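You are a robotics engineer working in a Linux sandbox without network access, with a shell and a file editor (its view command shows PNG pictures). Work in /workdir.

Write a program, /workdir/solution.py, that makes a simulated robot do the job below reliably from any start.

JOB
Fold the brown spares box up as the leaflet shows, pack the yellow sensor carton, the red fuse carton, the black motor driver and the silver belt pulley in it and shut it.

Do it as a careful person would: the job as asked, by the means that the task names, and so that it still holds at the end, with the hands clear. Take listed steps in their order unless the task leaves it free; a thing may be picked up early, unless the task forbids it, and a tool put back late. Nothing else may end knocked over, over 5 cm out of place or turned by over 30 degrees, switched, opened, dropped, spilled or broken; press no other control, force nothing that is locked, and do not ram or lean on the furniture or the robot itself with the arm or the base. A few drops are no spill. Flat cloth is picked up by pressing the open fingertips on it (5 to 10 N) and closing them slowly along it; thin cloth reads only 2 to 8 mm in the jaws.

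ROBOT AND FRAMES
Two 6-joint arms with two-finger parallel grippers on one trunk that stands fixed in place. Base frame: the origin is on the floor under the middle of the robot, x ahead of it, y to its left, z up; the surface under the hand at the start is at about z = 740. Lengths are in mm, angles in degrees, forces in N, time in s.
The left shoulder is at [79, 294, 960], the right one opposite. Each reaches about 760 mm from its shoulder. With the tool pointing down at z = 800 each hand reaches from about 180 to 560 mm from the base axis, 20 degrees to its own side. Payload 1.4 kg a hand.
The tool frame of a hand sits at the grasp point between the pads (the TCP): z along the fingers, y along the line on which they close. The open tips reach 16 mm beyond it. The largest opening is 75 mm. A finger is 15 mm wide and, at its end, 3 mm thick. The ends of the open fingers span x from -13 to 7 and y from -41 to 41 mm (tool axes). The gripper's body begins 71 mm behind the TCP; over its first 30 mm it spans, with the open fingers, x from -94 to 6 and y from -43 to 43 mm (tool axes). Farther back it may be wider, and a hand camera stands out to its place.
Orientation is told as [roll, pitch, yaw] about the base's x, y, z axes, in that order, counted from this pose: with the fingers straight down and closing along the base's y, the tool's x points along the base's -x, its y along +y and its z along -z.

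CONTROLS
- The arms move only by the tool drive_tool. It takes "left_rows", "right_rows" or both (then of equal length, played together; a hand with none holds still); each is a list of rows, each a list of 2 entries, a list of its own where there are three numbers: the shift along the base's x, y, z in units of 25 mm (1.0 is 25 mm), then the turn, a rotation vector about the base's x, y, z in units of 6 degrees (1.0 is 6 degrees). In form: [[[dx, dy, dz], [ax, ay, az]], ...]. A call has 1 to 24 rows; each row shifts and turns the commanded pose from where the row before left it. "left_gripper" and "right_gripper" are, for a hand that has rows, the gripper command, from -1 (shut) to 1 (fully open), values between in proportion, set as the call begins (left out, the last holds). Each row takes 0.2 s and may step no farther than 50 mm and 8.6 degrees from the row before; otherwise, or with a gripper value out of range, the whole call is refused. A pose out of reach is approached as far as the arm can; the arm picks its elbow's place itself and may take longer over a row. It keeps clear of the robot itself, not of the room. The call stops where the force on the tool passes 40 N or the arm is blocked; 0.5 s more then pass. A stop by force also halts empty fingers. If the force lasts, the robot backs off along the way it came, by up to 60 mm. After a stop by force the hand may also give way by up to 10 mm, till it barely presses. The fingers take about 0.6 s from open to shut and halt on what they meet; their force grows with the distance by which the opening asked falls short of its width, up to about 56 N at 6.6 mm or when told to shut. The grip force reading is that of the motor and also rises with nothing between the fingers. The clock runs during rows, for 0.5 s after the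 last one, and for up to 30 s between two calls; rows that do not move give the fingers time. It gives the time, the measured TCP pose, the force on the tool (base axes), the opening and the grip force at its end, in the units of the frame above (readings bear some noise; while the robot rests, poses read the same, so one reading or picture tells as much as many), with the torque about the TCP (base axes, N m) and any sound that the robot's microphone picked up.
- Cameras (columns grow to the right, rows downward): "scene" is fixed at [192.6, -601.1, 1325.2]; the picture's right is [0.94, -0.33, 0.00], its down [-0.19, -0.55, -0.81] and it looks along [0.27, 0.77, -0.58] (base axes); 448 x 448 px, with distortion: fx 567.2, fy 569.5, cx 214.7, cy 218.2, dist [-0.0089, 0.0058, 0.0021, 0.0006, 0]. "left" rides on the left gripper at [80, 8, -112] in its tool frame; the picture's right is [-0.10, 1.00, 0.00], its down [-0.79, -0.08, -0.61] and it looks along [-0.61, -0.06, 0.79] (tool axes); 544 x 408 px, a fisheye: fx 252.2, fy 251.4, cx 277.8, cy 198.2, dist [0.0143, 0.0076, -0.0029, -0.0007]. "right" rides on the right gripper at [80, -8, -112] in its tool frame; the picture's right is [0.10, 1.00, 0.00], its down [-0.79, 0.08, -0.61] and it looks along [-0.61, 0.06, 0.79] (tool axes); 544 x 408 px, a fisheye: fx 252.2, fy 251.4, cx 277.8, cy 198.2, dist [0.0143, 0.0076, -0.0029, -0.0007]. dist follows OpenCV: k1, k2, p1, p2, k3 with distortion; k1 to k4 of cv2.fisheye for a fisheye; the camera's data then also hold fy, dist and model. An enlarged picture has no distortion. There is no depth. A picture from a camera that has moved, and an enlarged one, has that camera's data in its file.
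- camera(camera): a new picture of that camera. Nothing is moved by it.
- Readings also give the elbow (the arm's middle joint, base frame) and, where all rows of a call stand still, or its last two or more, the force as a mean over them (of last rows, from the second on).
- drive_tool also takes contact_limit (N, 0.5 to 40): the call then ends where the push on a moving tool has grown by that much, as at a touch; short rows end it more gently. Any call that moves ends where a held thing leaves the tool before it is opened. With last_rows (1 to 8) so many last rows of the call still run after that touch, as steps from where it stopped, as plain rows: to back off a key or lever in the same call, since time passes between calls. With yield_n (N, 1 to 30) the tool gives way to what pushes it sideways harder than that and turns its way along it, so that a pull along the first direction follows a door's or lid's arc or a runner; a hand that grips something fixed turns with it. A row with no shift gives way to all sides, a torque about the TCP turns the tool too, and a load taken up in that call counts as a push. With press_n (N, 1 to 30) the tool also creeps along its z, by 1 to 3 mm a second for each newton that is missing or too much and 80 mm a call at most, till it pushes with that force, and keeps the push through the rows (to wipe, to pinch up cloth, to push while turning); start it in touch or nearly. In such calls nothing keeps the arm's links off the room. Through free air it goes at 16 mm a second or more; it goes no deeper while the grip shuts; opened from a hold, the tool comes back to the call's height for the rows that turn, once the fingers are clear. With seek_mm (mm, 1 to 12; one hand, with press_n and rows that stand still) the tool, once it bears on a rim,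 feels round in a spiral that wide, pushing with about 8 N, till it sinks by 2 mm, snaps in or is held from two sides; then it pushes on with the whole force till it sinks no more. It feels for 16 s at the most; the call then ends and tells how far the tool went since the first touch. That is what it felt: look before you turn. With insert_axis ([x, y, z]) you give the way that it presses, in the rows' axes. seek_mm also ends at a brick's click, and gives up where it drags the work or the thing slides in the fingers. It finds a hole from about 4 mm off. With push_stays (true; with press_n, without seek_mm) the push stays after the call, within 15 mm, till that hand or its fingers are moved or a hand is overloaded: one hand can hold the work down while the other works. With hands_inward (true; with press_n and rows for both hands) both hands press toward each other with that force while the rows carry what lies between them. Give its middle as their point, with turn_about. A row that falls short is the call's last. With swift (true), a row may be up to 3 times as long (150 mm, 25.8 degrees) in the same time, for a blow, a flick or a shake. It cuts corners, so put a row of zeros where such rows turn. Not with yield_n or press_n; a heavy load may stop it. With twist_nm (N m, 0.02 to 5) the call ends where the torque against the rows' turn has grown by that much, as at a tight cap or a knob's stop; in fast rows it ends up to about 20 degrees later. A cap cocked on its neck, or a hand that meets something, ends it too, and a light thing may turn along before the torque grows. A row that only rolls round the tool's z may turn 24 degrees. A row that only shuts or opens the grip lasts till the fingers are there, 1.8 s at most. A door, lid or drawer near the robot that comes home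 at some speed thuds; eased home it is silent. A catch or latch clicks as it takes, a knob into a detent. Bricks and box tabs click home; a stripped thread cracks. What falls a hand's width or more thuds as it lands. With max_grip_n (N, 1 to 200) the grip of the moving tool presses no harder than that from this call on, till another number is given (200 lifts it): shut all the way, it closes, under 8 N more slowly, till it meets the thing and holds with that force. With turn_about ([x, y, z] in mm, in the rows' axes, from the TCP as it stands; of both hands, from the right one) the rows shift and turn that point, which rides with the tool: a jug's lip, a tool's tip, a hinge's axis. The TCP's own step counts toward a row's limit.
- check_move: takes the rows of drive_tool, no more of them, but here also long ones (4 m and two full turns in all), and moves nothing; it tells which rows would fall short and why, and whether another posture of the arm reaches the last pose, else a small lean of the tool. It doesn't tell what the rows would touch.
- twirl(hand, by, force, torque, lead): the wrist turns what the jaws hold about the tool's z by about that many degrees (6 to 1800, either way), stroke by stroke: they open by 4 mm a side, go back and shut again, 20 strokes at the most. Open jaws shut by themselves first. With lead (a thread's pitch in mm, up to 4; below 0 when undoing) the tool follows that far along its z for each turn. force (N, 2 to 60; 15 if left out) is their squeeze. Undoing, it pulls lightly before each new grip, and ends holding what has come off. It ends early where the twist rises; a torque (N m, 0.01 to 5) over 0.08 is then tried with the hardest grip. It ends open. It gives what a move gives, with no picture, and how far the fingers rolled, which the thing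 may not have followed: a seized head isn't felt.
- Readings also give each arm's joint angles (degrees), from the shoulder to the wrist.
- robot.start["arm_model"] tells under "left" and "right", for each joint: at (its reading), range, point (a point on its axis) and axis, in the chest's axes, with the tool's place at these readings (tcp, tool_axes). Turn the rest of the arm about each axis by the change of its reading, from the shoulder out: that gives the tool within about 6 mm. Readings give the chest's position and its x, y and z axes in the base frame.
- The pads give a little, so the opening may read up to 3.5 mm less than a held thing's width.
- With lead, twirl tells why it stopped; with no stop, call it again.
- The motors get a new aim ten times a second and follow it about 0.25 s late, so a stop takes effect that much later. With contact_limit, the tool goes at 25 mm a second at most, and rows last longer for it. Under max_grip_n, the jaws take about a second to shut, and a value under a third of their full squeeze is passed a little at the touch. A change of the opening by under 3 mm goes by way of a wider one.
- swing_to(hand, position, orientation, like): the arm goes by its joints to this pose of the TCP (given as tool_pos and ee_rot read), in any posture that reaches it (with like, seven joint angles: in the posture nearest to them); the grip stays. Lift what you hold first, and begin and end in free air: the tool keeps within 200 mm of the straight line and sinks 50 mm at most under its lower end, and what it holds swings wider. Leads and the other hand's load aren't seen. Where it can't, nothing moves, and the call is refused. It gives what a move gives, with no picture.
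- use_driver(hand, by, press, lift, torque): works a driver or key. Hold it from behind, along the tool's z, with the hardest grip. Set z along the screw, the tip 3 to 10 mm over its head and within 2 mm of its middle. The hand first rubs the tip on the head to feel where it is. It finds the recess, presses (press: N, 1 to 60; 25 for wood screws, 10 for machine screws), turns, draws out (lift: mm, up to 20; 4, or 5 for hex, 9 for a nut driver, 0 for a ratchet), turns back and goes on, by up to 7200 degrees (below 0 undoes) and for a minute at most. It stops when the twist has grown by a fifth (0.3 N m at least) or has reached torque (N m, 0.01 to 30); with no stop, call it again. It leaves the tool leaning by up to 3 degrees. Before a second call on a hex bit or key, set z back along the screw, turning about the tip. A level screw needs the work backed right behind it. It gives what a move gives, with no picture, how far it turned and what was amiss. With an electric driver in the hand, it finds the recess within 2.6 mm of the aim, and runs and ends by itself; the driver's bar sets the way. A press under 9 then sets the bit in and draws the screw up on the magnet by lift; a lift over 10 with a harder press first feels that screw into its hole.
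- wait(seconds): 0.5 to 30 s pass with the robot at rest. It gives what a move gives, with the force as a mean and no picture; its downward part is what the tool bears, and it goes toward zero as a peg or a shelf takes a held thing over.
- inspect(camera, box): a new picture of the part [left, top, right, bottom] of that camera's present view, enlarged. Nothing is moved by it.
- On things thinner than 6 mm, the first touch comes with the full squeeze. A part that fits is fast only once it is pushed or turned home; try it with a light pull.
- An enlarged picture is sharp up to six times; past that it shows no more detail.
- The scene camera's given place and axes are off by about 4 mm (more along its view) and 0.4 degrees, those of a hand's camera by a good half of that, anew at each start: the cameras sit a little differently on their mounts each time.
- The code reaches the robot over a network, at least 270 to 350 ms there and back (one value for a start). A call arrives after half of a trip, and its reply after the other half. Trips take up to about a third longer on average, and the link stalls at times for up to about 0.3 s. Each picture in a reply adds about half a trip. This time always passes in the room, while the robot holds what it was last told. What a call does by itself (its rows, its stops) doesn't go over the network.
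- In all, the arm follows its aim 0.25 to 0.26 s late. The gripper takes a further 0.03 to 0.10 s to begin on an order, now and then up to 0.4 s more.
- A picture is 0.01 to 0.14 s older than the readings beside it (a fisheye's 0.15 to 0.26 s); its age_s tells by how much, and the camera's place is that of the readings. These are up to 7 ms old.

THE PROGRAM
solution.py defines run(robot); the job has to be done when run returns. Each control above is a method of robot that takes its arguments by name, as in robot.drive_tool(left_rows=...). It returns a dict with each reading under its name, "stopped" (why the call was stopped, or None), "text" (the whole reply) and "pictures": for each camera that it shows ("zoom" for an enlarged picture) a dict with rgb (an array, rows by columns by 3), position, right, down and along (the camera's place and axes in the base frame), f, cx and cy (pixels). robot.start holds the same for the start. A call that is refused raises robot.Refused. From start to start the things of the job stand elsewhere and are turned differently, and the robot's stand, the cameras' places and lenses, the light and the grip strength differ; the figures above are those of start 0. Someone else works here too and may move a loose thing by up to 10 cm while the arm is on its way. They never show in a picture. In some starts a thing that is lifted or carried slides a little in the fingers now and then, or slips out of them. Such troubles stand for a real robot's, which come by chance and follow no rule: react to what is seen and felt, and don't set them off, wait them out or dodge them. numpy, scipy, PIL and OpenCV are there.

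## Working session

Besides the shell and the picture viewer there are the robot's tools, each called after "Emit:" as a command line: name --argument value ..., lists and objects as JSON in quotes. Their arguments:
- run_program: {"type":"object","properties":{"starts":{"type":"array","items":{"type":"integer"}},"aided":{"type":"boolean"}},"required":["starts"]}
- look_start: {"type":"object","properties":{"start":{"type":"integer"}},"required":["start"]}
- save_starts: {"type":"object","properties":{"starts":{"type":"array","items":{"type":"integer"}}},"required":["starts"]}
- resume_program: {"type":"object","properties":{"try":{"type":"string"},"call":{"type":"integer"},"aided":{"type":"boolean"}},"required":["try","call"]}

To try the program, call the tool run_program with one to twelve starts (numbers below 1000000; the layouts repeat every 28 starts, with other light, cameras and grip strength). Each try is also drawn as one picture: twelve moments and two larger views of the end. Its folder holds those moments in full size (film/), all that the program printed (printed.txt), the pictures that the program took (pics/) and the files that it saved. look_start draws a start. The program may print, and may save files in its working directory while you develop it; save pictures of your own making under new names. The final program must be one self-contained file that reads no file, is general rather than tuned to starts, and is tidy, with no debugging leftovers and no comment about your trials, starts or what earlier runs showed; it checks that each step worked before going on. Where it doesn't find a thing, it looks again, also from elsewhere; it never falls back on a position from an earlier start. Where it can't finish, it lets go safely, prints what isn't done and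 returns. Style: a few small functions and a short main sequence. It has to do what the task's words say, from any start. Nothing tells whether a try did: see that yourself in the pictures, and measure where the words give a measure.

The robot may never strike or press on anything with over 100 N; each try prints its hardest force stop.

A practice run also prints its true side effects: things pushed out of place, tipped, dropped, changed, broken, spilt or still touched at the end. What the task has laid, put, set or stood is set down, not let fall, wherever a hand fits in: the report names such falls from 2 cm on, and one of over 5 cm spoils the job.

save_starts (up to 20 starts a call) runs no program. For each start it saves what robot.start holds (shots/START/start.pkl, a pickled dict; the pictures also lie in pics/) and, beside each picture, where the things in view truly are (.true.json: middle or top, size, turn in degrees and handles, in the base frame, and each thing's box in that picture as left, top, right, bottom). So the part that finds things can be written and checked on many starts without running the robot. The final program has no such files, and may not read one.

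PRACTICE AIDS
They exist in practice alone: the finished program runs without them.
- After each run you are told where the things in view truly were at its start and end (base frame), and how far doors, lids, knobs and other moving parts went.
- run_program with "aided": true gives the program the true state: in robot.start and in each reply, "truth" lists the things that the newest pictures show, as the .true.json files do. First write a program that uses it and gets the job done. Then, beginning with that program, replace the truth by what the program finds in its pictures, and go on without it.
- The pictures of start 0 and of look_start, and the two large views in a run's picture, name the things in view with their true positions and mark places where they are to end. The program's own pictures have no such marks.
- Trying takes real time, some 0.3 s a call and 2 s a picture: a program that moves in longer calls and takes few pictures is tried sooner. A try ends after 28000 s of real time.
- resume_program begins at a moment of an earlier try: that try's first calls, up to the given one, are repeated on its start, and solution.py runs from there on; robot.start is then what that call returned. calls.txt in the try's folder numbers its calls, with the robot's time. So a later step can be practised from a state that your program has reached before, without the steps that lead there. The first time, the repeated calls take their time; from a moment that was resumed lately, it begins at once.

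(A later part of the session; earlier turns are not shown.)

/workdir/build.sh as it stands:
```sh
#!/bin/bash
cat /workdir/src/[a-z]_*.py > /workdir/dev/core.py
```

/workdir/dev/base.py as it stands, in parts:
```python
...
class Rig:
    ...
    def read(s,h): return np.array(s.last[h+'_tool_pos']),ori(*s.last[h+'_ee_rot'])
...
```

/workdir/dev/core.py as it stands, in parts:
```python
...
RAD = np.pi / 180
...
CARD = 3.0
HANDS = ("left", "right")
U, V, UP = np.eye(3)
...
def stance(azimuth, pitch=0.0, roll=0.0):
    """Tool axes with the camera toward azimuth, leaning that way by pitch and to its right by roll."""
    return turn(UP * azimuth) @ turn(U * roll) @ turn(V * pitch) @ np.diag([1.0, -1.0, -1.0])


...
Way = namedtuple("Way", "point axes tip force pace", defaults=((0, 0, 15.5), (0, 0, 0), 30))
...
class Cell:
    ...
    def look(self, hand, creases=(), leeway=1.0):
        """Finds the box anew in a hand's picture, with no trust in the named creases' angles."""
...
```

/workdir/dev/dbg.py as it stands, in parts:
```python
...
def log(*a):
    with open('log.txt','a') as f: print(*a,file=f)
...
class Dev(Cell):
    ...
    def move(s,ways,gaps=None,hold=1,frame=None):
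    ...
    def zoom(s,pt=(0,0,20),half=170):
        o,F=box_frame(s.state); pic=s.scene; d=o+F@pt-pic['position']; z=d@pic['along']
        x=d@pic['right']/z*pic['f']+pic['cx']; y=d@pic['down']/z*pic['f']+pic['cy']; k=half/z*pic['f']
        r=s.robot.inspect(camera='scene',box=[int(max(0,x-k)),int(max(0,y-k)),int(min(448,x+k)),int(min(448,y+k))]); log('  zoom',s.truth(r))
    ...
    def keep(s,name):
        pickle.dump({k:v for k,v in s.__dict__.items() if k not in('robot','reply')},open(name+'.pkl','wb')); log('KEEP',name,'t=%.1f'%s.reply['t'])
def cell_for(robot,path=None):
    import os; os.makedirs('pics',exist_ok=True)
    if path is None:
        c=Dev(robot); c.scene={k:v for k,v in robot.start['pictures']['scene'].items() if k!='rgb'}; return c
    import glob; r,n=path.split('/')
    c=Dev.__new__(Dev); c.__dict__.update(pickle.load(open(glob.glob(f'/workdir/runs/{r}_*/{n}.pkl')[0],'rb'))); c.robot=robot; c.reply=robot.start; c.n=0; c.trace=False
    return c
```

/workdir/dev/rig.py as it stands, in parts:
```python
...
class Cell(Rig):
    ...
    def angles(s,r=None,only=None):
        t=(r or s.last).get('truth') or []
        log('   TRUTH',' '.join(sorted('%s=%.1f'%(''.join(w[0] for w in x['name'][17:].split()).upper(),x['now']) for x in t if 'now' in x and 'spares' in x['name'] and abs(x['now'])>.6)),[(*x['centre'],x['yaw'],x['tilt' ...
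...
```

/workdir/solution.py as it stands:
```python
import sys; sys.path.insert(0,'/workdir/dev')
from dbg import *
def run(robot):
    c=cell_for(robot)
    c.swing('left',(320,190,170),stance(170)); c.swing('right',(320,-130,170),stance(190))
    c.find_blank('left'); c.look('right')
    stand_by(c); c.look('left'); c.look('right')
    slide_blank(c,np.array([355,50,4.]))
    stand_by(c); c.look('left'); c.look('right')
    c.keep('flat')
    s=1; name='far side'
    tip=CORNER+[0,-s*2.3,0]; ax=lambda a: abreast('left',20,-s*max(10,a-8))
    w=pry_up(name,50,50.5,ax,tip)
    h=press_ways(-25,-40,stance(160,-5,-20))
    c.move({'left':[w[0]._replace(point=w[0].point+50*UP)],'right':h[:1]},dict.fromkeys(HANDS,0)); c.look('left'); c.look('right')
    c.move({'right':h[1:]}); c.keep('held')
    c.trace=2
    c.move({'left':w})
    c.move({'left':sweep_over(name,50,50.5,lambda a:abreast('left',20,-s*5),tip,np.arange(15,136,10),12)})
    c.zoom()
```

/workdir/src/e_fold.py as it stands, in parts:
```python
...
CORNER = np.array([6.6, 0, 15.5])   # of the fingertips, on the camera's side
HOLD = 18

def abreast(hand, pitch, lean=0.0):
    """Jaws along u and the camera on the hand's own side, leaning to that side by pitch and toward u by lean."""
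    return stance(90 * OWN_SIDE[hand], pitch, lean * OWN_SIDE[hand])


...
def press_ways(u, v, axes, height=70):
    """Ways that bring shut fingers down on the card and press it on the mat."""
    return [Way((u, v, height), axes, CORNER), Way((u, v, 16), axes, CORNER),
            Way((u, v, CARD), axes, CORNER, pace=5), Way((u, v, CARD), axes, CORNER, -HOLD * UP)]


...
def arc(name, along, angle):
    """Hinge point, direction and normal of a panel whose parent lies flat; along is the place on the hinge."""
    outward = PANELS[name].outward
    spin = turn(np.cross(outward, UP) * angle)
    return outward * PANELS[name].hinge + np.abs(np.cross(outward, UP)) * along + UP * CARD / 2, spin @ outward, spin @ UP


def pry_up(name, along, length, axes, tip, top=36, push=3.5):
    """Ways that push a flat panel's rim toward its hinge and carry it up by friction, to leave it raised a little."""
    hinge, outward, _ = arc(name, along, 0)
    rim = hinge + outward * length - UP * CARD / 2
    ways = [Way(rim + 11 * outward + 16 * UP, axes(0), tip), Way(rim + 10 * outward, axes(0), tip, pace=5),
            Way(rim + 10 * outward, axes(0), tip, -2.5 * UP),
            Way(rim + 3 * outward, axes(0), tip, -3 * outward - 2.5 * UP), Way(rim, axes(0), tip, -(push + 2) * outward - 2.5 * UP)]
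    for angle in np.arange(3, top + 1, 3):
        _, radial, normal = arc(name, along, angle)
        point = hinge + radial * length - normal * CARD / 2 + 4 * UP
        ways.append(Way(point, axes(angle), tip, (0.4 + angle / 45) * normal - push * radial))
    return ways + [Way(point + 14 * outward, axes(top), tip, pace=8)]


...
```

```bash
cd /workdir; for r in 015 022; do echo == $r; sed 's/  */ /g; s/\[ /[/g' runs/${r}_start8/log.txt | grep -v look | cut -c1-130 | tail -32; done; for r in 016 017 018 019 020 021; do echo == $r; tail -n +4 runs/${r}_start8/solution.py | cut -c1-190 | head -14; done
```

```text
== 015
l want [60. 100. 150.] err [-1.4 0.3 -3. ] [0.1 0.4 -0.3] F [-0.4 -0.5 1.4] gap 74.8 0.1
r want [-20. -160. 150.] err [-0.4 0.3 -0.7] [-0.1 0.1 -0.1] F [-4.7 -2.1 -1.1] gap 74.6 0.1
l want [125. 30. 100.] err [-0.9 -0.5 -1.3] [0. 0.2 0.1] F [-5.1 3.2 -0.4] gap 74.8 0.0
r want [-85. -60. 70.] err [-2.7 -1.1 -3.4] [-0.1 0.4 0.2] F [0.1 -0.1 1.8] gap 74.6 0.1
l want [138. 10. 40.] err [0.8 0.4 -0.5] [0.1 -0.3 0.4] F [-4.7 3.5 0.2] gap 74.8 0.1
r want [-85. -20. 4.] err [-1.6 -1.9 3.2] [-0.7 -0.3 0.2] F [-2.5 -1.9 24.6] gap 74.9 0.1
GATED left 82 [-0.9 -13.1 13.4 7.6 -2. -0.3]
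l want [138. 10. 0.] err [-2.8 2.7 -1.2] [0.4 0.4 0.3] F [0.9 0.5 5.3] gap 39.8 0.0
l want [134.5 10. 0. ] err [4.2 1.4 -0.1] [0.2 -1.2 0.2] F [13.1 -0.7 1. ] gap 41.0 5.0
 TRUTH [(341.0, 157.0, 741.0, -167.0, 0)]
l want [134. 10. 7.] err [4.3 1.3 -6. ] [0.3 -1.2 0.3] F [13.9 -0.4 -3.3] gap 40.8 5.9
 TRUTH LS=1 [(340.0, 157.0, 741.0, -167.0, 0)]
l want [132.5 10. 13.9] err [5.1 1.5 -7.2] [0.1 -1.3 0.2] F [13.6 -0.9 -3.3] gap 40.8 5.4
 TRUTH LS=7 [(340.0, 157.0, 741.0, -167.0, 0)]
l want [129.8 10. 21.3] err [6.3 2.1 -8.1] [0.2 -1.2 0.2] F [14.2 -0.5 -3. ] gap 40.8 5.6
 TRUTH LS=15 [(340.0, 157.0, 741.0, -167.0, 0)]
l want [125.4 10. 29. ] err [-70.1 14.3 5.8] [4.6 13.7 1.9] F [1. -0.2 -0.5] gap 40.2 0.0
 TRUTH LS=10 [(339.0, 158.0, 741.0, -167.0, 0)]
l want [140. 10. 29.] err [-5.3 0.9 2.3] [0.3 1.2 -0.2] F [-6.2 2.9 1.8] gap 40.2 0.0
 TRUTH LS=10 [(339.0, 158.0, 741.0, -167.0, 0)]
== 022
l want [134.5 10. 0. ] err [2.4 -1.2 -0.3] [-0.4 -0.7 0.2] F [10. -1.7 2.1] gap 40.6 3.4
2.5 0.0 tip [135.7 9. 0.1] drift 0.1 2.0
5.0 1.4 tip [135.7 9. 1.4] drift 0.1 2.5
7.5 2.2 tip [135.7 9.2 2.1] drift 0.2 2.5
10.0 4.3 tip [135.7 8.8 4. ] drift 0.2 2.4
12.5 6.4 tip [135.5 8.9 6.1] drift 0.4 2.2
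15.0 0.4 tip [104.3 17.8 13. ] drift 12.7 0.0
TRIAL rest 0.4
l want [134.5 10. 0. ] err [3.3 0.7 -1. ] [-0.1 -0.9 0.1] F [16.2 -1.9 2.7] gap 41.0 6.0
2.5 0.4 tip [138.5 9.8 0. ] drift -0.3 5.7
5.0 1.0 tip [138.3 9.9 1.1] drift 0.2 5.3
7.5 2.6 tip [138.1 10. 2.3] drift 0.0 5.6
10.0 2.9 tip [137.8 10.1 2.7] drift 0.2 5.6
12.5 7.0 tip [137.6 10. 6.4] drift 0.3 5.4
15.0 7.1 tip [137.3 10.1 6.5] drift 0.3 5.3
17.5 9.8 tip [135.8 10.9 8.7] drift 0.1 5.9
20.0 9.8 tip [135.6 10.9 8.8] drift 0.2 5.4
22.5 9.9 tip [135.4 11. 9. ] drift 0.3 5.7
25.0 10.0 tip [135.2 11.1 9.1] drift 0.4 5.6
27.5 13.3 tip [134.4 11.7 12. ] drift 0.4 5.5
30.0 13.3 tip [134.1 11.8 12.2] drift 0.6 5.2
TRIAL rest 0.0
== 016
def scoop(s,phi,gap,cam):
    R=tool([-s*np.sin(phi*RAD),0,-np.cos(phi*RAD)],[0,cam,0])
    return R,(0,np.sign(R[0,1])*s*gap/2,15.5)
def run(robot):
    g=Cell(robot,'/workdir/runs/015_start8/s3.pkl')
    S=scoop(1,10,40,1)
    g.move(left=[W([145,10,25],*S),W([145,10,2],*S,mm=8)])
    def at(a,r=50.5,dz=-8): return np.array([83+r*np.cos(a*RAD)+1.5*np.sin(a*RAD),10,1.5+r*np.sin(a*RAD)+dz])
    def sweep(a0,a1,r,dz,f=3):
        ws=[W(at(a,r,dz),*S,F=f*np.array([-max(np.sin(a*RAD),.9*(a<90)),0,np.cos(a*RAD)]),n=2) for a in np.linspace(a0,a1,int(abs(a1-a0)/8)+2)]
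        g.move(left=ws,hold=2); g.angles()
    sweep(10,45,50.5,-8); g.shot('right')
    g.move(left=W(at(45)+[22,0,0],*S,n=4)); g.angles()
    g.move(left=W(at(30,dz=-15)+[10,0,0],*S,n=3))
== 017
def scoop(s,phi,gap,cam):
    R=tool([-s*np.sin(phi*RAD),0,-np.cos(phi*RAD)],[0,cam,0])
    return R,(0,np.sign(R[0,1])*s*gap/2,15.5)
def run(robot):
    g=Cell(robot,'/workdir/runs/016_start8/s5.pkl')
    S=scoop(1,10,40,1)
    g.move(left=[W([145,10,45],*S),W([140,10,4],*S,mm=12)])
    def at(a):
        c,s=np.cos(a*RAD),np.sin(a*RAD); r,d=(50.5,14) if a<80 else (37,0)
        return np.array([83+r*c+1.5*s-d*.17,10,1.5+r*s-1.5*c-d])
    def F(a):
        b=max(a,70)*RAD; return (2+a/30)*np.array([-np.sin(b),0,np.cos(b)])
    def sweep(a0,a1):
        g.move(left=[W(at(a),*S,F=F(a),n=2) for a in np.linspace(a0,a1,int(abs(a1-a0)/8)+2)],hold=2); g.angles()
== 018
def scoop(s,phi,gap,cam):
    R=tool([-s*np.sin(phi*RAD),0,-np.cos(phi*RAD)],[0,cam,0])
    return R,(0,np.sign(R[0,1])*s*gap/2,15.5)
def run(robot):
    t0=time.time()
    g=Cell(robot,'/workdir/runs/015_start8/s0.pkl')
    S=scoop(1,10,40,1); f=4
    g.move(left=W([134.5,10,0],*S,F=[-f-2,0,-2],n=4),hold=1); g.angles()
    for a in (8,16,24,32,40,48,56,64):
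        c,n=np.cos(a*RAD),np.sin(a*RAD); t=.5+a/50
        g.move(left=W([84+50.5*c,10,50.5*n],*S,F=[-f*c-t*n,0,-f*n+t*c],n=3),hold=1); g.angles()
    log(time.time()-t0)
== 019
def scoop(s,phi,gap,cam):
    R=tool([-s*np.sin(phi*RAD),0,-np.cos(phi*RAD)],[0,cam,0])
    return R,(0,np.sign(R[0,1])*s*gap/2,15.5)
def zoom(g,h,tip,half=22):
    pic=g.robot.start['pictures'].get(h) or pickle.load(open('/workdir/shots/8/start.pkl','rb'))['pictures'][h]
    c,C=MOUNT[h]; x=project(pic,(np.array(tip)-c)@C)
    g.shot(h,[int(x[0]-half),int(x[1]-half),int(x[0]+half),int(x[1]+half)])
def run(robot):
    g=Cell(robot,'/workdir/runs/015_start8/s0.pkl'); robot.start.setdefault('pictures',{})
    S=scoop(1,10,40,1); f=4
    zoom(g,'left',S[1])
    g.move(left=W([134.5,10,0],*S,F=[-f-2,0,-2],n=4),hold=1); g.angles(); zoom(g,'left',S[1])
    for a in (8,10,12,14,16,18,20,22):
        c,n=np.cos(a*RAD),np.sin(a*RAD); t=.5+a/50
== 020
def ls(g): return [x['now'] for x in g.last['truth'] if x['name'].endswith('left side')][0]
def trial(g,phi,follow,f,roll=0,rows=1,top=48,down=3):
    gap=40; R=rot([1,0,0],roll)@tool([-np.sin(phi*RAD),0,-np.cos(phi*RAD)],[0,1,0]); T=(6.6*np.sign(roll)*np.sign(-R[2,0])*np.sign(roll) if roll else 0,np.sign(R[0,1])*gap/2,15.5)
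    g.move(left=[W([141,10,12],R,T),W([141,10,0],R,T,mm=5,F=[0,0,-down]),W([134.5,10,0],R,T,F=[-f-down*.8,0,-down],n=4)],hold=1)
    ws=[]
    for a in np.arange(4,top+1,4):
        c,n=np.cos(a*RAD),np.sin(a*RAD); t=.5+a/50
        ws.append(W([84+50.5*c,10,50.5*n+4],rot([0,1,0],-a*follow)@R,T,F=[-f*c-t*n,0,-f*n+t*c],n=rows))
    g.move(left=ws,hold=0); a=ls(g)
    g.move(left=[W(ws[-1].p+[0,0,15],R,T),W([145,10,55],R,T)],quiet=True)
    log('TRIAL',phi,follow,f,roll,rows,'held',a,'rest',ls(g)); return ls(g)>2
def run(robot):
    g=Cell(robot,'/workdir/runs/015_start8/s0.pkl')
    for v in ((10,0,4),(10,0,7),(5,0,5),(5,.5,5),(5,1,5)):
== 021
def ls(g): return [x['now'] for x in g.last['truth'] if x['name'].endswith('left side')][0]
def trial(g,phi,follow,f,roll=0,rows=1,top=48,down=3):
    gap=40 if phi>4 else 0; R=rot([1,0,0],roll)@tool([-np.sin(phi*RAD),0,-np.cos(phi*RAD)],[0,1,0]); T=(6.6*np.sign(roll)*np.sign(-R[2,0])*np.sign(roll) if roll else 0,np.sign(R[0,1])*gap/2,
    g.move(left=[W([141,10,12],R,T),W([141,10,0],R,T,mm=5,F=[0,0,-down]),W([134.5,10,0],R,T,F=[-f-down*.8,0,-down],n=4)],hold=1)
    ws=[]
    for a in np.arange(4,top+1,4):
        c,n=np.cos(a*RAD),np.sin(a*RAD); t=.5+a/50
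        ws.append(W([84+50.5*c,10,50.5*n+4],rot([0,1,0],-a*follow)@R,T,F=[-f*c-t*n,0,-f*n+t*c],n=rows))
    g.move(left=ws,hold=0); a=ls(g)
    g.move(left=[W(ws[-1].p+[0,0,15],R,T),W([145,10,55],R,T)],quiet=True)
    log('TRIAL',phi,follow,f,roll,rows,'held',a,'rest',ls(g)); return ls(g)>2
def run(robot):
    g=Cell(robot,'/workdir/runs/015_start8/s0.pkl')
    for v in ((5,0,5),(5,1,5),(5,1,8)):
```

```bash
cd /workdir; python3 - <<'E'
s=open('src/e_fold.py').read()
a=s.index('def pry_up')
s=s[:a]+'''def pry_up(name, along, length, axes, tip, lift, push, top=36):
    """Ways that push a flat panel's rim toward its hinge and carry it up by friction, to leave it raised a little."""
    hinge, outward, _ = arc(name, along, 0)
    rim = hinge + outward * length - UP * CARD / 2
    ways = [Way(rim + 11 * outward + 16 * UP, axes(0), tip), Way(rim + 10 * outward, axes(0), tip, pace=5),
            Way(rim + 10 * outward, axes(0), tip, -2.5 * UP),
            Way(rim + 3 * outward, axes(0), tip, -3 * outward - 2.5 * UP), Way(rim, axes(0), tip, -push * outward - 2.5 * UP),
            Way(rim, axes(0), tip, -push * outward)]
    for angle in np.arange(3, top + 1, 3):
        _, radial, normal = arc(name, along, angle)
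        point = hinge + radial * length - normal * CARD / 2 + 2 * UP
        ways.append(Way(point, axes(angle), tip, lift * min(angle / 13, 1) * normal - push * radial))
    return ways + [Way(point + 14 * outward, axes(top), tip, pace=8)]


def sweep_over(name, along, length, axes, tip, lift, angles, depth):
    """Ways that catch a raised rim depth up the finger's face and fold the panel through the angles."""
    hinge, outward, _ = arc(name, along, 0)
    ways = [Way(hinge + outward * (length + 12), axes(angles[0]), tip, pace=12),
            Way(hinge + outward * (length + 2), axes(angles[0]), tip, -1.5 * lift * outward)]
    for angle in angles:
        _, radial, normal = arc(name, along, angle)
        downward = -arc(name, along, max(angle, 105))[1]
        force = lift * (normal - np.clip(1 / np.tan(min(angle + 10, 90) * RAD), 0, 2) * radial)
        ways.append(Way(hinge + radial * length - normal * CARD / 2 + depth * downward, axes(angle), tip, force))
    return ways
'''
s=s.replace("HOLD = 18","HOLD = 22")
open('src/e_fold.py','w').write(s)
E
./build.sh; cat > solution.py <<'E'
import sys; sys.path.insert(0,'/workdir/dev')
from dbg import *
def run(robot):
    c=cell_for(robot,'029/flat')
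    s=1; name='far side'
    tip=CORNER+[0,-s*2.3,0]; ax=lambda a: abreast('left',15,-s*max(2,a-6))
    w=pry_up(name,20,50.5,ax,tip,2.7,7)
    h=press_ways(-30,-30,stance(160,-5,-20))
    c.move({'left':[w[0]._replace(point=w[0].point+50*UP)],'right':h[:1]},dict.fromkeys(HANDS,0)); c.look('left'); c.look('right')
    c.move({'right':h[1:]}); c.keep('held')
    c.trace=2
    c.move({'left':w})
    c.move({'left':sweep_over(name,50,50.5,lambda a:abreast('left',20,-s*3),tip,2.7,np.arange(15,136,10),12)})
    c.zoom()
E
cat runs/029_start9/calls.txt | cut -c1-70 | head -20
```

```text
1 1.0 s swing_to
2 2.7 s swing_to
3 3.0 s camera
4 5.0 s camera
5 9.4 s drive_tool
6 9.7 s camera
7 10.3 s camera
8 13.3 s drive_tool
9 15.8 s drive_tool
10 17.6 s drive_tool
11 19.7 s drive_tool
12 20.1 s camera
13 20.7 s camera
14 25.5 s drive_tool
15 25.8 s camera
16 26.4 s camera
17 29.5 s drive_tool
18 31.6 s drive_tool
19 33.0 s drive_tool
20 34.7 s drive_tool
```

```bash
cd /workdir; python3 - <<'E'
s=open('dev/dbg.py').read()
s=s.replace("log('KEEP',name,'t=%.1f'%s.reply['t'])","log('KEEP',name,'call',s.robot.n)")
s=s.replace("        pickle.dump({k:v for k,v in s.__dict__","        s.ncalls=s.robot.n\n        pickle.dump({k:v for k,v in s.__dict__")
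s=s.replace("def cell_for(robot,path=None):\n","""class Count:
    def __init__(s,r): s.r=r; s.n=0; s.start=r.start; s.Refused=r.Refused
    def __getattr__(s,k):
        def f(**kw):
            out=getattr(s.r,k)(**kw); s.n+=1; return out
        return f
def cell_for(robot,path=None,n0=0):
    robot=Count(robot)
""")
s=s.replace("c.n=0; c.trace=False","c.n=0; c.trace=False; robot.n=getattr(c,'ncalls',n0)")
open('dev/dbg.py','w').write(s)
E
sed -i "s#'029/flat')#'029/flat',13)#" solution.py
```

```text
(no output)
```

Emit:
resume_program --try "029_start9" --call 13 --aided true

```text
start 9: the program crashed; ended at 40 s after 11 calls; force stops 0; side effects: spares box is still touched; spares box left side is still touched; picture: runs/030_start9/film.png
truly, at the start (base frame, mm): brown spares box middle [354.0, 124.0, 741.0], turned 170.0 degrees; yellow sensor carton middle [570.0, 225.0, 750.0], turned 67.0 degrees; brown spares box inside top [354.0, 123.0, 743.0], turned 170.0 degrees; red fuse carton middle [559.0, 81.0, 750.0], turned -37.0 degrees; black motor driver middle [539.0, -68.0, 749.0], turned -92.0 degrees; silver belt pulley middle [473.0, -204.0, 750.0], turned 125.0 degrees; yellow lead middle [410.0, -462.0, 743.0]; yellow plug middle [253.0, -461.0, 746.0], turned -90.0 degrees; yellow lead middle [410.0, -422.0, 743.0]; yellow plug middle [253.0, -421.0, 746.0], turned -90.0 degrees; yellow lead middle [410.0, -382.0, 743.0]; brown spares box right side middle [246.0, 143.0, 741.0], turned to -0.0 degrees (shut 90.0, open 0.0); yellow plug middle [253.0, -381.0, 746.0], turned -90.0 degrees; brown spares box right front ear middle [263.0, 244.0, 741.0], turned to -0.0 degrees (shut 90.0, open 0.0); brown spares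 box front wall middle [371.0, 225.0, 741.0], turned to -0.0 degrees (shut 90.0, open 0.0); yellow lead middle [410.0, -342.0, 743.0]
truly, at the end (base frame, mm): brown spares box middle [350.0, 73.0, 741.0], turned 178.0 degrees; yellow sensor carton middle [570.0, 225.0, 750.0], turned 67.0 degrees; brown spares box inside top [350.0, 71.0, 743.0], turned 178.0 degrees; red fuse carton middle [559.0, 81.0, 750.0], turned -37.0 degrees; black motor driver middle [539.0, -68.0, 749.0], turned -92.0 degrees; silver belt pulley middle [473.0, -204.0, 750.0], turned 125.0 degrees; brown spares box left side middle [459.0, 69.0, 747.0], turned to 12.6 degrees (shut 90.0, open 0.0); brown spares box back wall middle [347.0, -29.0, 741.0], turned to 0.1 degrees (shut 90.0, open 0.0); brown spares box left front ear middle [462.0, 172.0, 747.0], turned to 0.1 degrees (shut 90.0, open 0.0); brown spares box right side middle [241.0, 76.0, 741.0], turned to 0.1 degrees (shut 90.0, open 0.0); brown spares box right back ear middle [238.0, -25.0, 742.0], turned to 0.1 degrees (shut 90.0, open 0.0); brown spares box left back ear middle [456.0, -32.0, 747.0], turned to 0.1 degrees (shut 90.0, open 0.0); brown spares box front wall middle [353.0, 175.0, 742.0], turned to 0.0 degrees (shut 90.0, open 0.0); brown spares box lid middle [344.0, -126.0, 742.0], turned to -0.1 degrees (shut 90.0, open 0.0); brown spares box right front ear middle [244.0, 179.0, 742.0], turned to 0.0 degrees (shut 90.0, open 0.0); brown spares box wall top middle [354.0, 204.0, 742.0], turned to 0.0 degrees (shut 90.0, open 0.0)
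truly, parts that move: brown spares box right side turns from 90 (shut) to 0 (open) degrees: -0 at the start, -0 to 0.1 on the way, 0.1 at the end; brown spares box right front ear turns from 90 (shut) to 0 (open) degrees: -0 at the start, -0 to -0 on the way, 0 at the end; brown spares box front wall turns from 90 (shut) to 0 (open) degrees: -0 at the start, -0 to -0 on the way, 0 at the end; brown spares box wall top turns from 90 (shut) to 0 (open) degrees: -0 at the start, -0 to -0 on the way, 0 at the end; brown spares box inner wall turns from 90 (shut) to 0 (open) degrees: -0 at the start, -0 to -0 on the way, 0 at the end; brown spares box right back ear turns from 90 (shut) to 0 (open) degrees: 0 at the start, 0 to 0.1 on the way, 0.1 at the end; brown spares box lid flap turns from 90 (shut) to 0 (open) degrees: 0 at the start, 0 to 0.1 on the way, 0.1 at the end; brown spares box lid turns from 90 (shut) to 0 (open) degrees: 0 at the start, -0.1 to 0 on the way, -0.1 at the end
Traceback (most recent call last):
  File "solution.py", line 12, in run
    c.move({'left':w})
    ~~~~~~^^^^^^^^^^^^
  File "/workdir/dev/dbg.py", line 24, in move
    for i in range(0,len(ws),s.trace): s.move({h:ws[i:i+s.trace]},gaps,0,frame)
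                                       ~~~~~~^^^^^^^^^^^^^^^^^^^^^^^^^^^^^^^^^^
  File "/workdir/dev/dbg.py", line 26, in move
    try: Cell.move(s,ways,gaps,hold,frame)
         ~~~~~~~~~^^^^^^^^^^^^^^^^^^^^^^^^
  File "/workdir/dev/core.py", line 453, in move
    raise Trouble(self.reply["stopped"] or "a move fell short")
core.Trouble: a move fell short
```

```bash
cd /workdir; ./lg
```

```text
/workdir/runs/030_start9
t25 l [146 20 66] e[-1. -2.1 2.8] g0.0 r [-30 -30 70] e[-2. -2. -3.1] g0.4 (353, 71, 742, -3, 0)
 look 1 l 169 [359. 68.6 -4.2] 
 look 2 r 232 [358.3 69.8 -3.4] 
t29 r [-30 -30 3] e[-2.9 -9. -7.1] g0.4 (353, 71, 741, -3, 0)
KEEP held call 17
t31 l [144 20 0] e[-1.1 -0.9 2.4] g0.0 (353, 71, 741, -3, 0)
t33 l [138 20 0] e[1.2 -0.2 -0.6] g0.0 (353, 71, 741, -3, 0)
t34 l [134 20 0] e[-4. -1. -0.9] g0.0 (353, 71, 741, -3, 0)
t36 l [134 20 7] e[-3.8 -1.1 -4.3] g0.0 FS=4 (353, 71, 741, -3, 0)
t37 l [134 20 13] e[-5. 0.7 -4.4] g0.0 FS=9 (352, 72, 741, -3, 0)
t38 l [132 20 18] e[-6.5 3.6 -7.9] g0.0 FS=12 (350, 73, 741, -2, 0)
TROUBLE a move fell short ['left hand out of reach, approached as far as the arm can: row 2 (row 2: the arm would meet the other arm; short by 2.0 mm and 3.0 degrees)']
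017_right 020_left 021_right 
```

```bash
cd /workdir && ls && cat build.sh && wc -l src/*.py dev/*.py && cat src/a_geometry.py
```

```text
build.sh
dev
lg
mont.py
pics
runs
shots
solution.py
src
start0
tmp
#!/bin/bash
cat /workdir/src/[a-z]_*.py > /workdir/dev/core.py
  123 src/a_geometry.py
  106 src/b_camera.py
  116 src/c_arm.py
  204 src/d_cell.py
   75 src/e_fold.py
   50 dev/base.py
   52 dev/coll.py
  624 dev/core.py
   58 dev/dbg.py
   26 dev/kin.py
  126 dev/rig.py
   90 dev/vis.py
 1650 total
"""Folds the spares box as its leaflet shows, packs the four parts in it and shuts it.

Lengths are in mm, angles in degrees, forces in N.  The box frame has its origin on the mat under
the middle of the box's floor, u toward the far side wall, v toward the front wall and z up.
"""
from collections import namedtuple

import cv2
import numpy as np

RAD = np.pi / 180
TABLE = 740.0
CARD = 3.0
HANDS = ("left", "right")
U, V, UP = np.eye(3)
DOWNWARD = np.diag([-1.0, 1.0, -1.0])


class Trouble(Exception):
    """A step did not go as planned."""


def turn(vector):
    """Rotation matrix of a rotation vector."""
    return cv2.Rodrigues(np.asarray(vector, float) * RAD)[0]


def turn_of(matrix):
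    """Rotation vector of a rotation matrix."""
    return cv2.Rodrigues(matrix)[0].ravel() / RAD


def unit(vector):
    return vector / (np.linalg.norm(vector, axis=-1, keepdims=True) + 1e-12)


def skew(vector):
    return np.cross(np.eye(3), vector)


def stance(azimuth, pitch=0.0, roll=0.0):
    """Tool axes with the camera toward azimuth, leaning that way by pitch and to its right by roll."""
    return turn(UP * azimuth) @ turn(U * roll) @ turn(V * pitch) @ np.diag([1.0, -1.0, -1.0])


# ---------------------------------------------------------------------------- the blank

Panel = namedtuple("Panel", "parent hinge outward outline")


def blank_panels():
    """The panels of the flat blank, parents first; outlines run anticlockwise."""
    def symmetric(half):
        return half + [(-u, v) for u, v in half[::-1]]

    inner = [(80.8, 134.3), (77.2, 182), (64, 182), (61.5, 185), (30.5, 185), (28, 182)]
    panels = {
        "floor": Panel(None, 0, U, symmetric([(84, -76.6), (84, 76.7)])),
        "front wall": Panel("floor", 76.7, V, symmetric([(85, 76.7), (85, 127.5)])),
        "wall top": Panel("front wall", 127.5, V, symmetric([(81, 127.5), (81, 134.3)])),
        "inner wall": Panel("wall top", 134.3, V, symmetric(inner)),
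        "back wall": Panel("floor", 76.6, -V, symmetric([(83.4, -127.4), (83.4, -76.6)])),
        "lid": Panel("back wall", 127.4, -V, symmetric([(79.5, -270), (79.5, -127.4)])),
        "flap": Panel("lid", 270, -V, symmetric([(62.2, -311.2), (74, -270)])),
    }
    for end, sign in (("far", 1), ("near", -1)):
        def mirrored(*points):
            return [(sign * u, v) for u, v in points][::sign]

        side = end + " side"
        panels[side] = Panel("floor", 84, sign * U, mirrored((84, -73), (134.5, -73), (134.5, 73), (84, 73)))
        panels[end + " front ear"] = Panel(
            side, 73.2, V, mirrored((87, 73.2), (132.3, 73.2), (132.3, 112), (121.7, 132), (87, 132)))
        panels[end + " back ear"] = Panel(
            side, 73.2, -V, mirrored((87.3, -130.7), (122, -130.7), (132.3, -111), (132.3, -73.2), (87.3, -73.2)))
        panels[end + " wing"] = Panel("lid", 79, sign * U, mirrored(
            (79, -263), (121.9, -245), (121.7, -179.5), (113, -162.3), (104.6, -149.6), (95.6, -139.8),
            (87.9, -134.6), (79, -133)))
    return panels


PANELS = blank_panels()
NAMES = list(PANELS)


def lineage(name):
    return [] if name is None else [name] + lineage(PANELS[name].parent)


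CARRIED_BY = np.array([[crease in lineage(name) for crease in NAMES] for name in NAMES])
HINGES = np.array([p.outward * p.hinge + UP * CARD / 2 for p in PANELS.values()])
HINGE_AXES = np.array([np.cross(p.outward, UP) for p in PANELS.values()])


def folded(angles):
    """Turn and shift that take each panel from the flat blank to its place at these crease angles."""
    turns, shifts = [np.eye(3)], [np.zeros(3)]
    for k, name in enumerate(NAMES[1:], 1):
        parent = NAMES.index(PANELS[name].parent)
        turns.append(turns[parent] @ turn(HINGE_AXES[k] * angles[k]))
        shifts.append(shifts[parent] + (turns[parent] - turns[k]) @ HINGES[k])
    return np.array(turns), np.array(shifts)


def outline_points(step, corners):
    """Points along the panels' rims in the card's mid-plane, their outward normals and their panels."""
    points, normals, owners = [], [], []
    for k, panel in enumerate(PANELS.values()):
        ring = np.c_[panel.outline, np.full(len(panel.outline), CARD / 2)]
        for a, b in zip(ring, np.roll(ring, -1, 0)):
            length, along = np.linalg.norm(b - a), unit(b - a)
            if corners:
                places = np.arange(0, length, step)
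            else:
                places = np.linspace(2.5, length - 2.5, int(length / step)) if length > 8 else []
            points += [a + along * s for s in places]
            normals += [np.cross(along, UP)] * len(places)
            owners += [k] * len(places)
    return np.array(points), np.array(normals), np.array(owners)


RIM = outline_points(4, corners=False)
CONTOUR = outline_points(16, corners=True)
```

```bash
cd /workdir && cat src/b_camera.py src/c_arm.py
```

```text
# ---------------------------------------------------------------------------- pictures

MAT_HUE = np.array([-0.28, -0.15])
CARD_HUE = np.array([0.185, -0.27])
MOUNTS = {"left": (np.array([79.51, 7.66, -111.65]), turn([-28.43, -31.36, 91.76])),
          "right": (np.array([79.13, -7.76, -111.92]), turn([-30.57, -27.71, 81.09]))}


def sample(image, pixels, mode=cv2.INTER_LINEAR):
    pixels = pixels.astype("f4")
    return cv2.remap(image, pixels[..., 0], pixels[..., 1], mode)


def peak(values, places, half_width):
    """Place and height of each row's highest peak, between samples."""
    rows, best = np.arange(len(values)), values.argmax(1)
    near = np.clip(best[:, None] + np.arange(-half_width, half_width + 1), 0, values.shape[1] - 1)
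    weights = np.maximum(values[rows[:, None], near], 0) ** 2 + 1e-12
    return (places[near] * weights).sum(1) / weights.sum(1), values[rows, best]


def robust_step(slopes, gaps, scale, stiffness, pull, looseness=1.0):
    """Step that closes the gaps, outliers aside, against a spring; also the stiffness after it."""
    step = np.zeros(slopes.shape[1])
    for _ in range(5):
        weights = 1 / (scale ** 2 + (gaps - slopes @ step) ** 2) / looseness
        total = stiffness + slopes.T @ (slopes * weights[:, None])
        step = np.linalg.solve(total, slopes.T @ (weights * gaps) + stiffness @ pull)
    return step, total


class View:
    """A hand camera's picture, with its colour cast taken out by the mat's green."""

    def __init__(self, picture, cast=None):
        self.lens = picture
        self.rgb = cv2.GaussianBlur(picture["rgb"].astype("f4"), (0, 0), 0.7) + 3
        hue = np.log(self.rgb[..., [0, 2]] / self.rgb[..., [1]])
        lit = self.rgb.max(-1) > 22
        if cast is None:
            green = lit & (np.linalg.norm(hue - MAT_HUE, axis=-1) < 0.17)
            cast = np.median(hue[green], axis=0) - MAT_HUE if green.sum() > 2000 else np.zeros(2)
        self.cast, self.hue = cast, (hue - cast).astype("f4")
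        self.red = np.where(lit, self.hue[..., 0], 0).astype("f4")
        self.mat = lit & (np.linalg.norm(self.hue - MAT_HUE, axis=-1) < 0.15)
        self.card = lit & (np.linalg.norm(self.hue - CARD_HUE - [0.06, -0.08], axis=-1) < 0.22)
        self.tone = (self.card.astype("f4") - self.mat)[::2, ::2].copy()
        self.place = self.axes = None

    def pixels(self, points):
        """Where points show in the fisheye picture."""
        local = (points - self.place) @ self.axes
        off_axis = np.hypot(local[..., 0], local[..., 1]) + 1e-9
        angle = np.minimum(np.arctan2(off_axis, local[..., 2]), 1.7)
        bent = angle * np.polyval([*self.lens["dist"][::-1], 1], angle ** 2) / off_axis
        return local[..., :2] * bent[..., None] * [self.lens["f"], self.lens["fy"]] + [self.lens["cx"], self.lens["cy"]]

    def across(self, points, normals, tangents):
        """Pixels of rim points, the rim's normals there and how far a shift of a point moves it along them."""
        pixels = self.pixels(points)
        slopes = np.stack([self.pixels(points + 0.1 * axis) - pixels for axis in np.eye(3)], -1) / 0.1
        outward = unit(np.einsum("nij,nj->ni", slopes, tangents)) @ [[0, 1], [-1, 0]]
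        outward *= np.sign(np.einsum("ni,nij,nj->n", outward, slopes, normals))[:, None]
        return pixels, outward, np.einsum("ni,nij->nj", outward, slopes)

    def shape(self, points, owners):
        """Half-size mask of the outlines through these points."""
        mask = np.zeros(self.tone.shape, "u1")
        pixels = np.round(self.pixels(points) * 8).astype("i4")
        for outline in np.split(pixels, np.flatnonzero(np.diff(owners)) + 1):
            cv2.fillPoly(mask, [outline], 1, shift=4)
        return mask

    def card_edges(self, pixels, outward, reach):
        """How far out from each pixel the card gives way to the mat, and whether it does."""
        steps = np.arange(-reach - 3, reach + 3.01, 0.5)
        red = sample(self.red, pixels[:, None] + outward[:, None] * steps[:, None])
        drop = (red[:, 5:-7] - red[:, 7:-5]) * ((red[:, :-12] > 0.07) & (red[:, :-12] < 0.6) & (red[:, 12:] < -0.14))
        gaps, height = peak(drop, steps[6:-6], 2)
        return gaps, height > 0.04


def camera_mount(hand, view):
    """The camera's true place and axes on the tool, from the outline of the open fingers."""
    depth = 13.5 - 6 * np.arange(10)
    outer = np.c_[np.full(10, 6.6), [40.27, 41.38, 42.43, 43.48, 44.58, 46.69, 49.17, 51.72, 54.18, 56.7], depth]
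    inner = np.r_[[[4.1, 37.7, 15.5], [0.1, 37.67, 15.5], [-3.9, 37.7, 15.5]],
                  np.c_[-7.4 - 4.5 * np.arange(7), [37.83, 37.65, 37.48, 37.61, 37.75, 37.96, 38.1], depth[:7]]]
    finger = (np.r_[outer, inner, [[6.0, 38.8, 15.5]]], np.array([V] * 10 + [-V] * 10 + [U]),
              np.r_[np.gradient(outer, axis=0), np.gradient(inner, axis=0), [V]])
    points, normals, tangents = (np.r_[part, part * [1, -1, 1]] for part in finger)
    place, axes = MOUNTS[hand]
    change = np.zeros(6)
    for reach in (12, 8, 5, 3, 2, 2):
        view.place, view.axes = place + change[:3], turn(change[3:]) @ axes
        pixels, outward, slopes = view.across(points, normals, tangents)
        steps = np.arange(-reach - 1, reach + 1.01, 0.25)
        rgb = sample(view.rgb, pixels[:, None] + outward[:, None] * steps[:, None], cv2.INTER_CUBIC)
        grey = (np.ptp(rgb[:, :-8], axis=-1) < 25) & (rgb[:, :-8].max(-1) < 110)
        brighter = rgb[:, 6:-2].max(-1) > rgb[:, 2:-6].max(-1)
        gaps, _ = peak(np.linalg.norm(rgb[:, 6:-2] - rgb[:, 2:-6], axis=-1) * brighter * (grey + 0.2), steps[4:-4], 4)
        slopes = -np.c_[slopes, np.cross(points - view.place, slopes) * RAD]
        change += robust_step(slopes, gaps, max(0.5, reach / 6), np.diag([0.25] * 3 + [16.0] * 3), -change)[0]
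    return change


# ---------------------------------------------------------------------------- the arms

JOINTS = [0, 1, 3, 4, 5, 6]
SERVO = np.array([80, 80, 80, 10, 10, 10]) * RAD      # N m per degree of lag
FRICTION = np.array([0.3, 1.05, 0.7, 0.7, 0.6, 0.55])  # lag of a slowly moving joint
FLEX = np.array([0.05, 0.05, 0.05, 0.7, 1.05, 0])     # degrees per N m that the readings miss

# What makes a reading differ from the truth: joint offsets, the shoulder's pose, sag, link lengths,
# a remainder that changes from pose to pose, and the camera's mount.
FAULT_SPREAD = np.array([1, 1.5, 1.5, 3, 2, 3, 6, 6, 6, 1.2, 1.2, 0.3, 0.1, 0.1, 0.2, 0.2, 2, 2, 2,
                         1, 1, 0.8, 0.2, 0.2, 0.2, 0.3, 0.3, 0.3, 0.2, 0.2, 0.2])
FAULT_MEAN = np.r_[np.zeros(14), 0.7, 1.05, np.zeros(15)]
REMAINDER, OF_TOOL = np.arange(19, 25), 25

Way = namedtuple("Way", "point axes tip force pace", defaults=((0, 0, 15.5), (0, 0, 0), 30))
Way.__doc__ = "The tool's point tip goes to point (box frame) by pace mm a row, and pushes with force."


class Arm:
    """An arm's kinematics, and the commands that make its soft joints give a true pose and force."""

    def __init__(self, hand, start):
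        model, chest = start["arm_model"][hand], np.array([0, 0, 960.0])
        self.hand = hand
        self.zero, self.limits = np.array(model["at"])[JOINTS], np.array(model["range"])[JOINTS]
        self.pivots, self.axes = np.array(model["point"])[JOINTS] + chest, unit(np.array(model["axis"])[JOINTS])
        self.tool = np.array(model["tcp"]) + chest, turn(turn_of(np.array(model["tool_axes"]).T))
        self.mounts, self.cast, self.trim = [], None, np.zeros(6)
        self.command = self.goal = self.joints = self.lag = None

    def forward(self, joints):
        """Tool place and axes, their rates per joint and the joints' pivots."""
        spin, shift, axes, pivots = np.eye(3), np.zeros(3), [], []
        for axis, pivot, angle in zip(self.axes, self.pivots, joints - self.zero):
            axes.append(spin @ axis)
            pivots.append(spin @ pivot + shift)
            spin = spin @ turn(axis * angle)
            shift = pivots[-1] - spin @ pivot
        place, axes, pivots = spin @ self.tool[0] + shift, np.array(axes), np.array(pivots)
        return place, spin @ self.tool[1], np.r_[np.cross(axes, place - pivots).T * RAD, axes.T], pivots

    def inverse(self, place, axes, joints=None):
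        """Joint angles for a pose as the arm reads it, or None."""
        if joints is None:
            reach = place - self.pivots[0]
            joints = np.array([np.arctan2(reach[1], reach[0]) / RAD * self.axes[0, 2], 40, 90, 50, 90, 0])
        for _ in range(40):
            now, now_axes, rates, _ = self.forward(joints)
            miss = np.r_[place - now, turn_of(axes @ now_axes.T)]
            if np.abs(miss).max() < 0.05:
                return joints
            step = np.linalg.solve(rates.T @ rates + 0.01 * np.eye(6), rates.T @ miss)
            joints = joints + step * min(1, 25 / np.abs(step).max())
        return None

    def slack(self, joints):
        """Distance of the joint that is nearest to an end of its range."""
        return -99 if joints is None else np.minimum(joints - self.limits[:, 0], self.limits[:, 1] - joints).min()

    def fault_effects(self, joints):
        """Shift and turn of the tool per unit of each fault."""
        place, axes, rates, pivots = self.forward(joints)
        masses = [pivots[2], pivots[3], place - axes @ [44, 0, 100]]
        loads = [sum(np.cross(m - pivots[k], -0.0118 * UP) @ rates[3:, k] for m in masses[min(k - 1, 2):])
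                 for k in range(1, 5)]
        links = np.c_[unit(pivots[2] - pivots[1]), unit(pivots[3] - pivots[2]), rates[3:, 1]]
        none, same = np.zeros((3, 3)), np.eye(3)
        return np.hstack([rates, np.block([[same, skew(pivots[0] - place) * RAD], [none, same]]),
                          rates[:, 1:5] * loads, np.r_[links, none], np.eye(6),
                          np.block([[axes, skew(axes @ MOUNTS[self.hand][0]) @ axes * RAD], [none, axes]])])

    def true_pose(self, joints, faults):
        place, axes = self.forward(joints)[:2]
        error = self.fault_effects(joints)[:, :OF_TOOL] @ faults[:OF_TOOL]
        return place + error[:3], turn(error[3:]) @ axes

    def settings(self, place, axes, tip, force, faults):
        """Command that takes the tool on to a true pose, pushing with force at tip."""
        joints = self.joints
        for _ in range(2):
            error = self.fault_effects(joints)[:, :OF_TOOL] @ faults[:OF_TOOL]
            joints = self.inverse(place - error[:3], turn(-error[3:]) @ axes, joints)
            if joints is None:
                raise Trouble(f"the {self.hand} hand cannot reach {place.round()}")
        torques = self.forward(joints)[2].T @ np.r_[force / RAD, np.cross(axes @ tip, force)] / 1000
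        most = FRICTION * (1 - 0.3 * np.clip((np.abs(joints - self.joints) - 0.5) / 2, 0, 1))
        self.lag, self.joints = np.clip(self.lag + (joints - self.joints) * FRICTION * 4, -most, most), joints
        wanted = joints + torques * (1 / SERVO + FLEX) + self.lag + self.trim
        if self.slack(wanted) < 0.3:
            raise Trouble(f"the {self.hand} hand cannot reach {place.round()}")
        return self.forward(wanted)[:2]

    def rows_to(self, place, axes):
        """Rows of drive_tool from the present command to a new one."""
        shift, spin = place - self.command[0], turn_of(axes @ self.command[1].T)
        count = int(max(np.linalg.norm(shift) / 49, np.linalg.norm(spin) / 8.5)) + 1
        self.command = place, axes
        return [[(shift / count / 25).tolist(), (spin / count / 6).tolist()]] * count

    def rows(self, ways, origin, frame, faults):
        """Rows of drive_tool that follow ways given in a frame."""
        rows = []
        for way in ways:
            place, axes, force = self.goal
            tip = np.array(way.tip, float)
            start, end, push = place + axes @ tip, origin + frame @ way.point, frame @ way.force
            spin = turn_of(frame @ way.axes @ axes.T)
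            count = 1 + int(max(np.linalg.norm(end - start) / way.pace, np.linalg.norm(spin) / 7,
                                np.linalg.norm((push - force) / [2, 2, 5])))
            for part in np.arange(1, count + 1) / count:
                tilted = turn(spin * part) @ axes
                self.goal = start + (end - start) * part - tilted @ tip, tilted, force + (push - force) * part
                rows += self.rows_to(*self.settings(*self.goal[:2], tip, self.goal[2], faults))
        return rows
```

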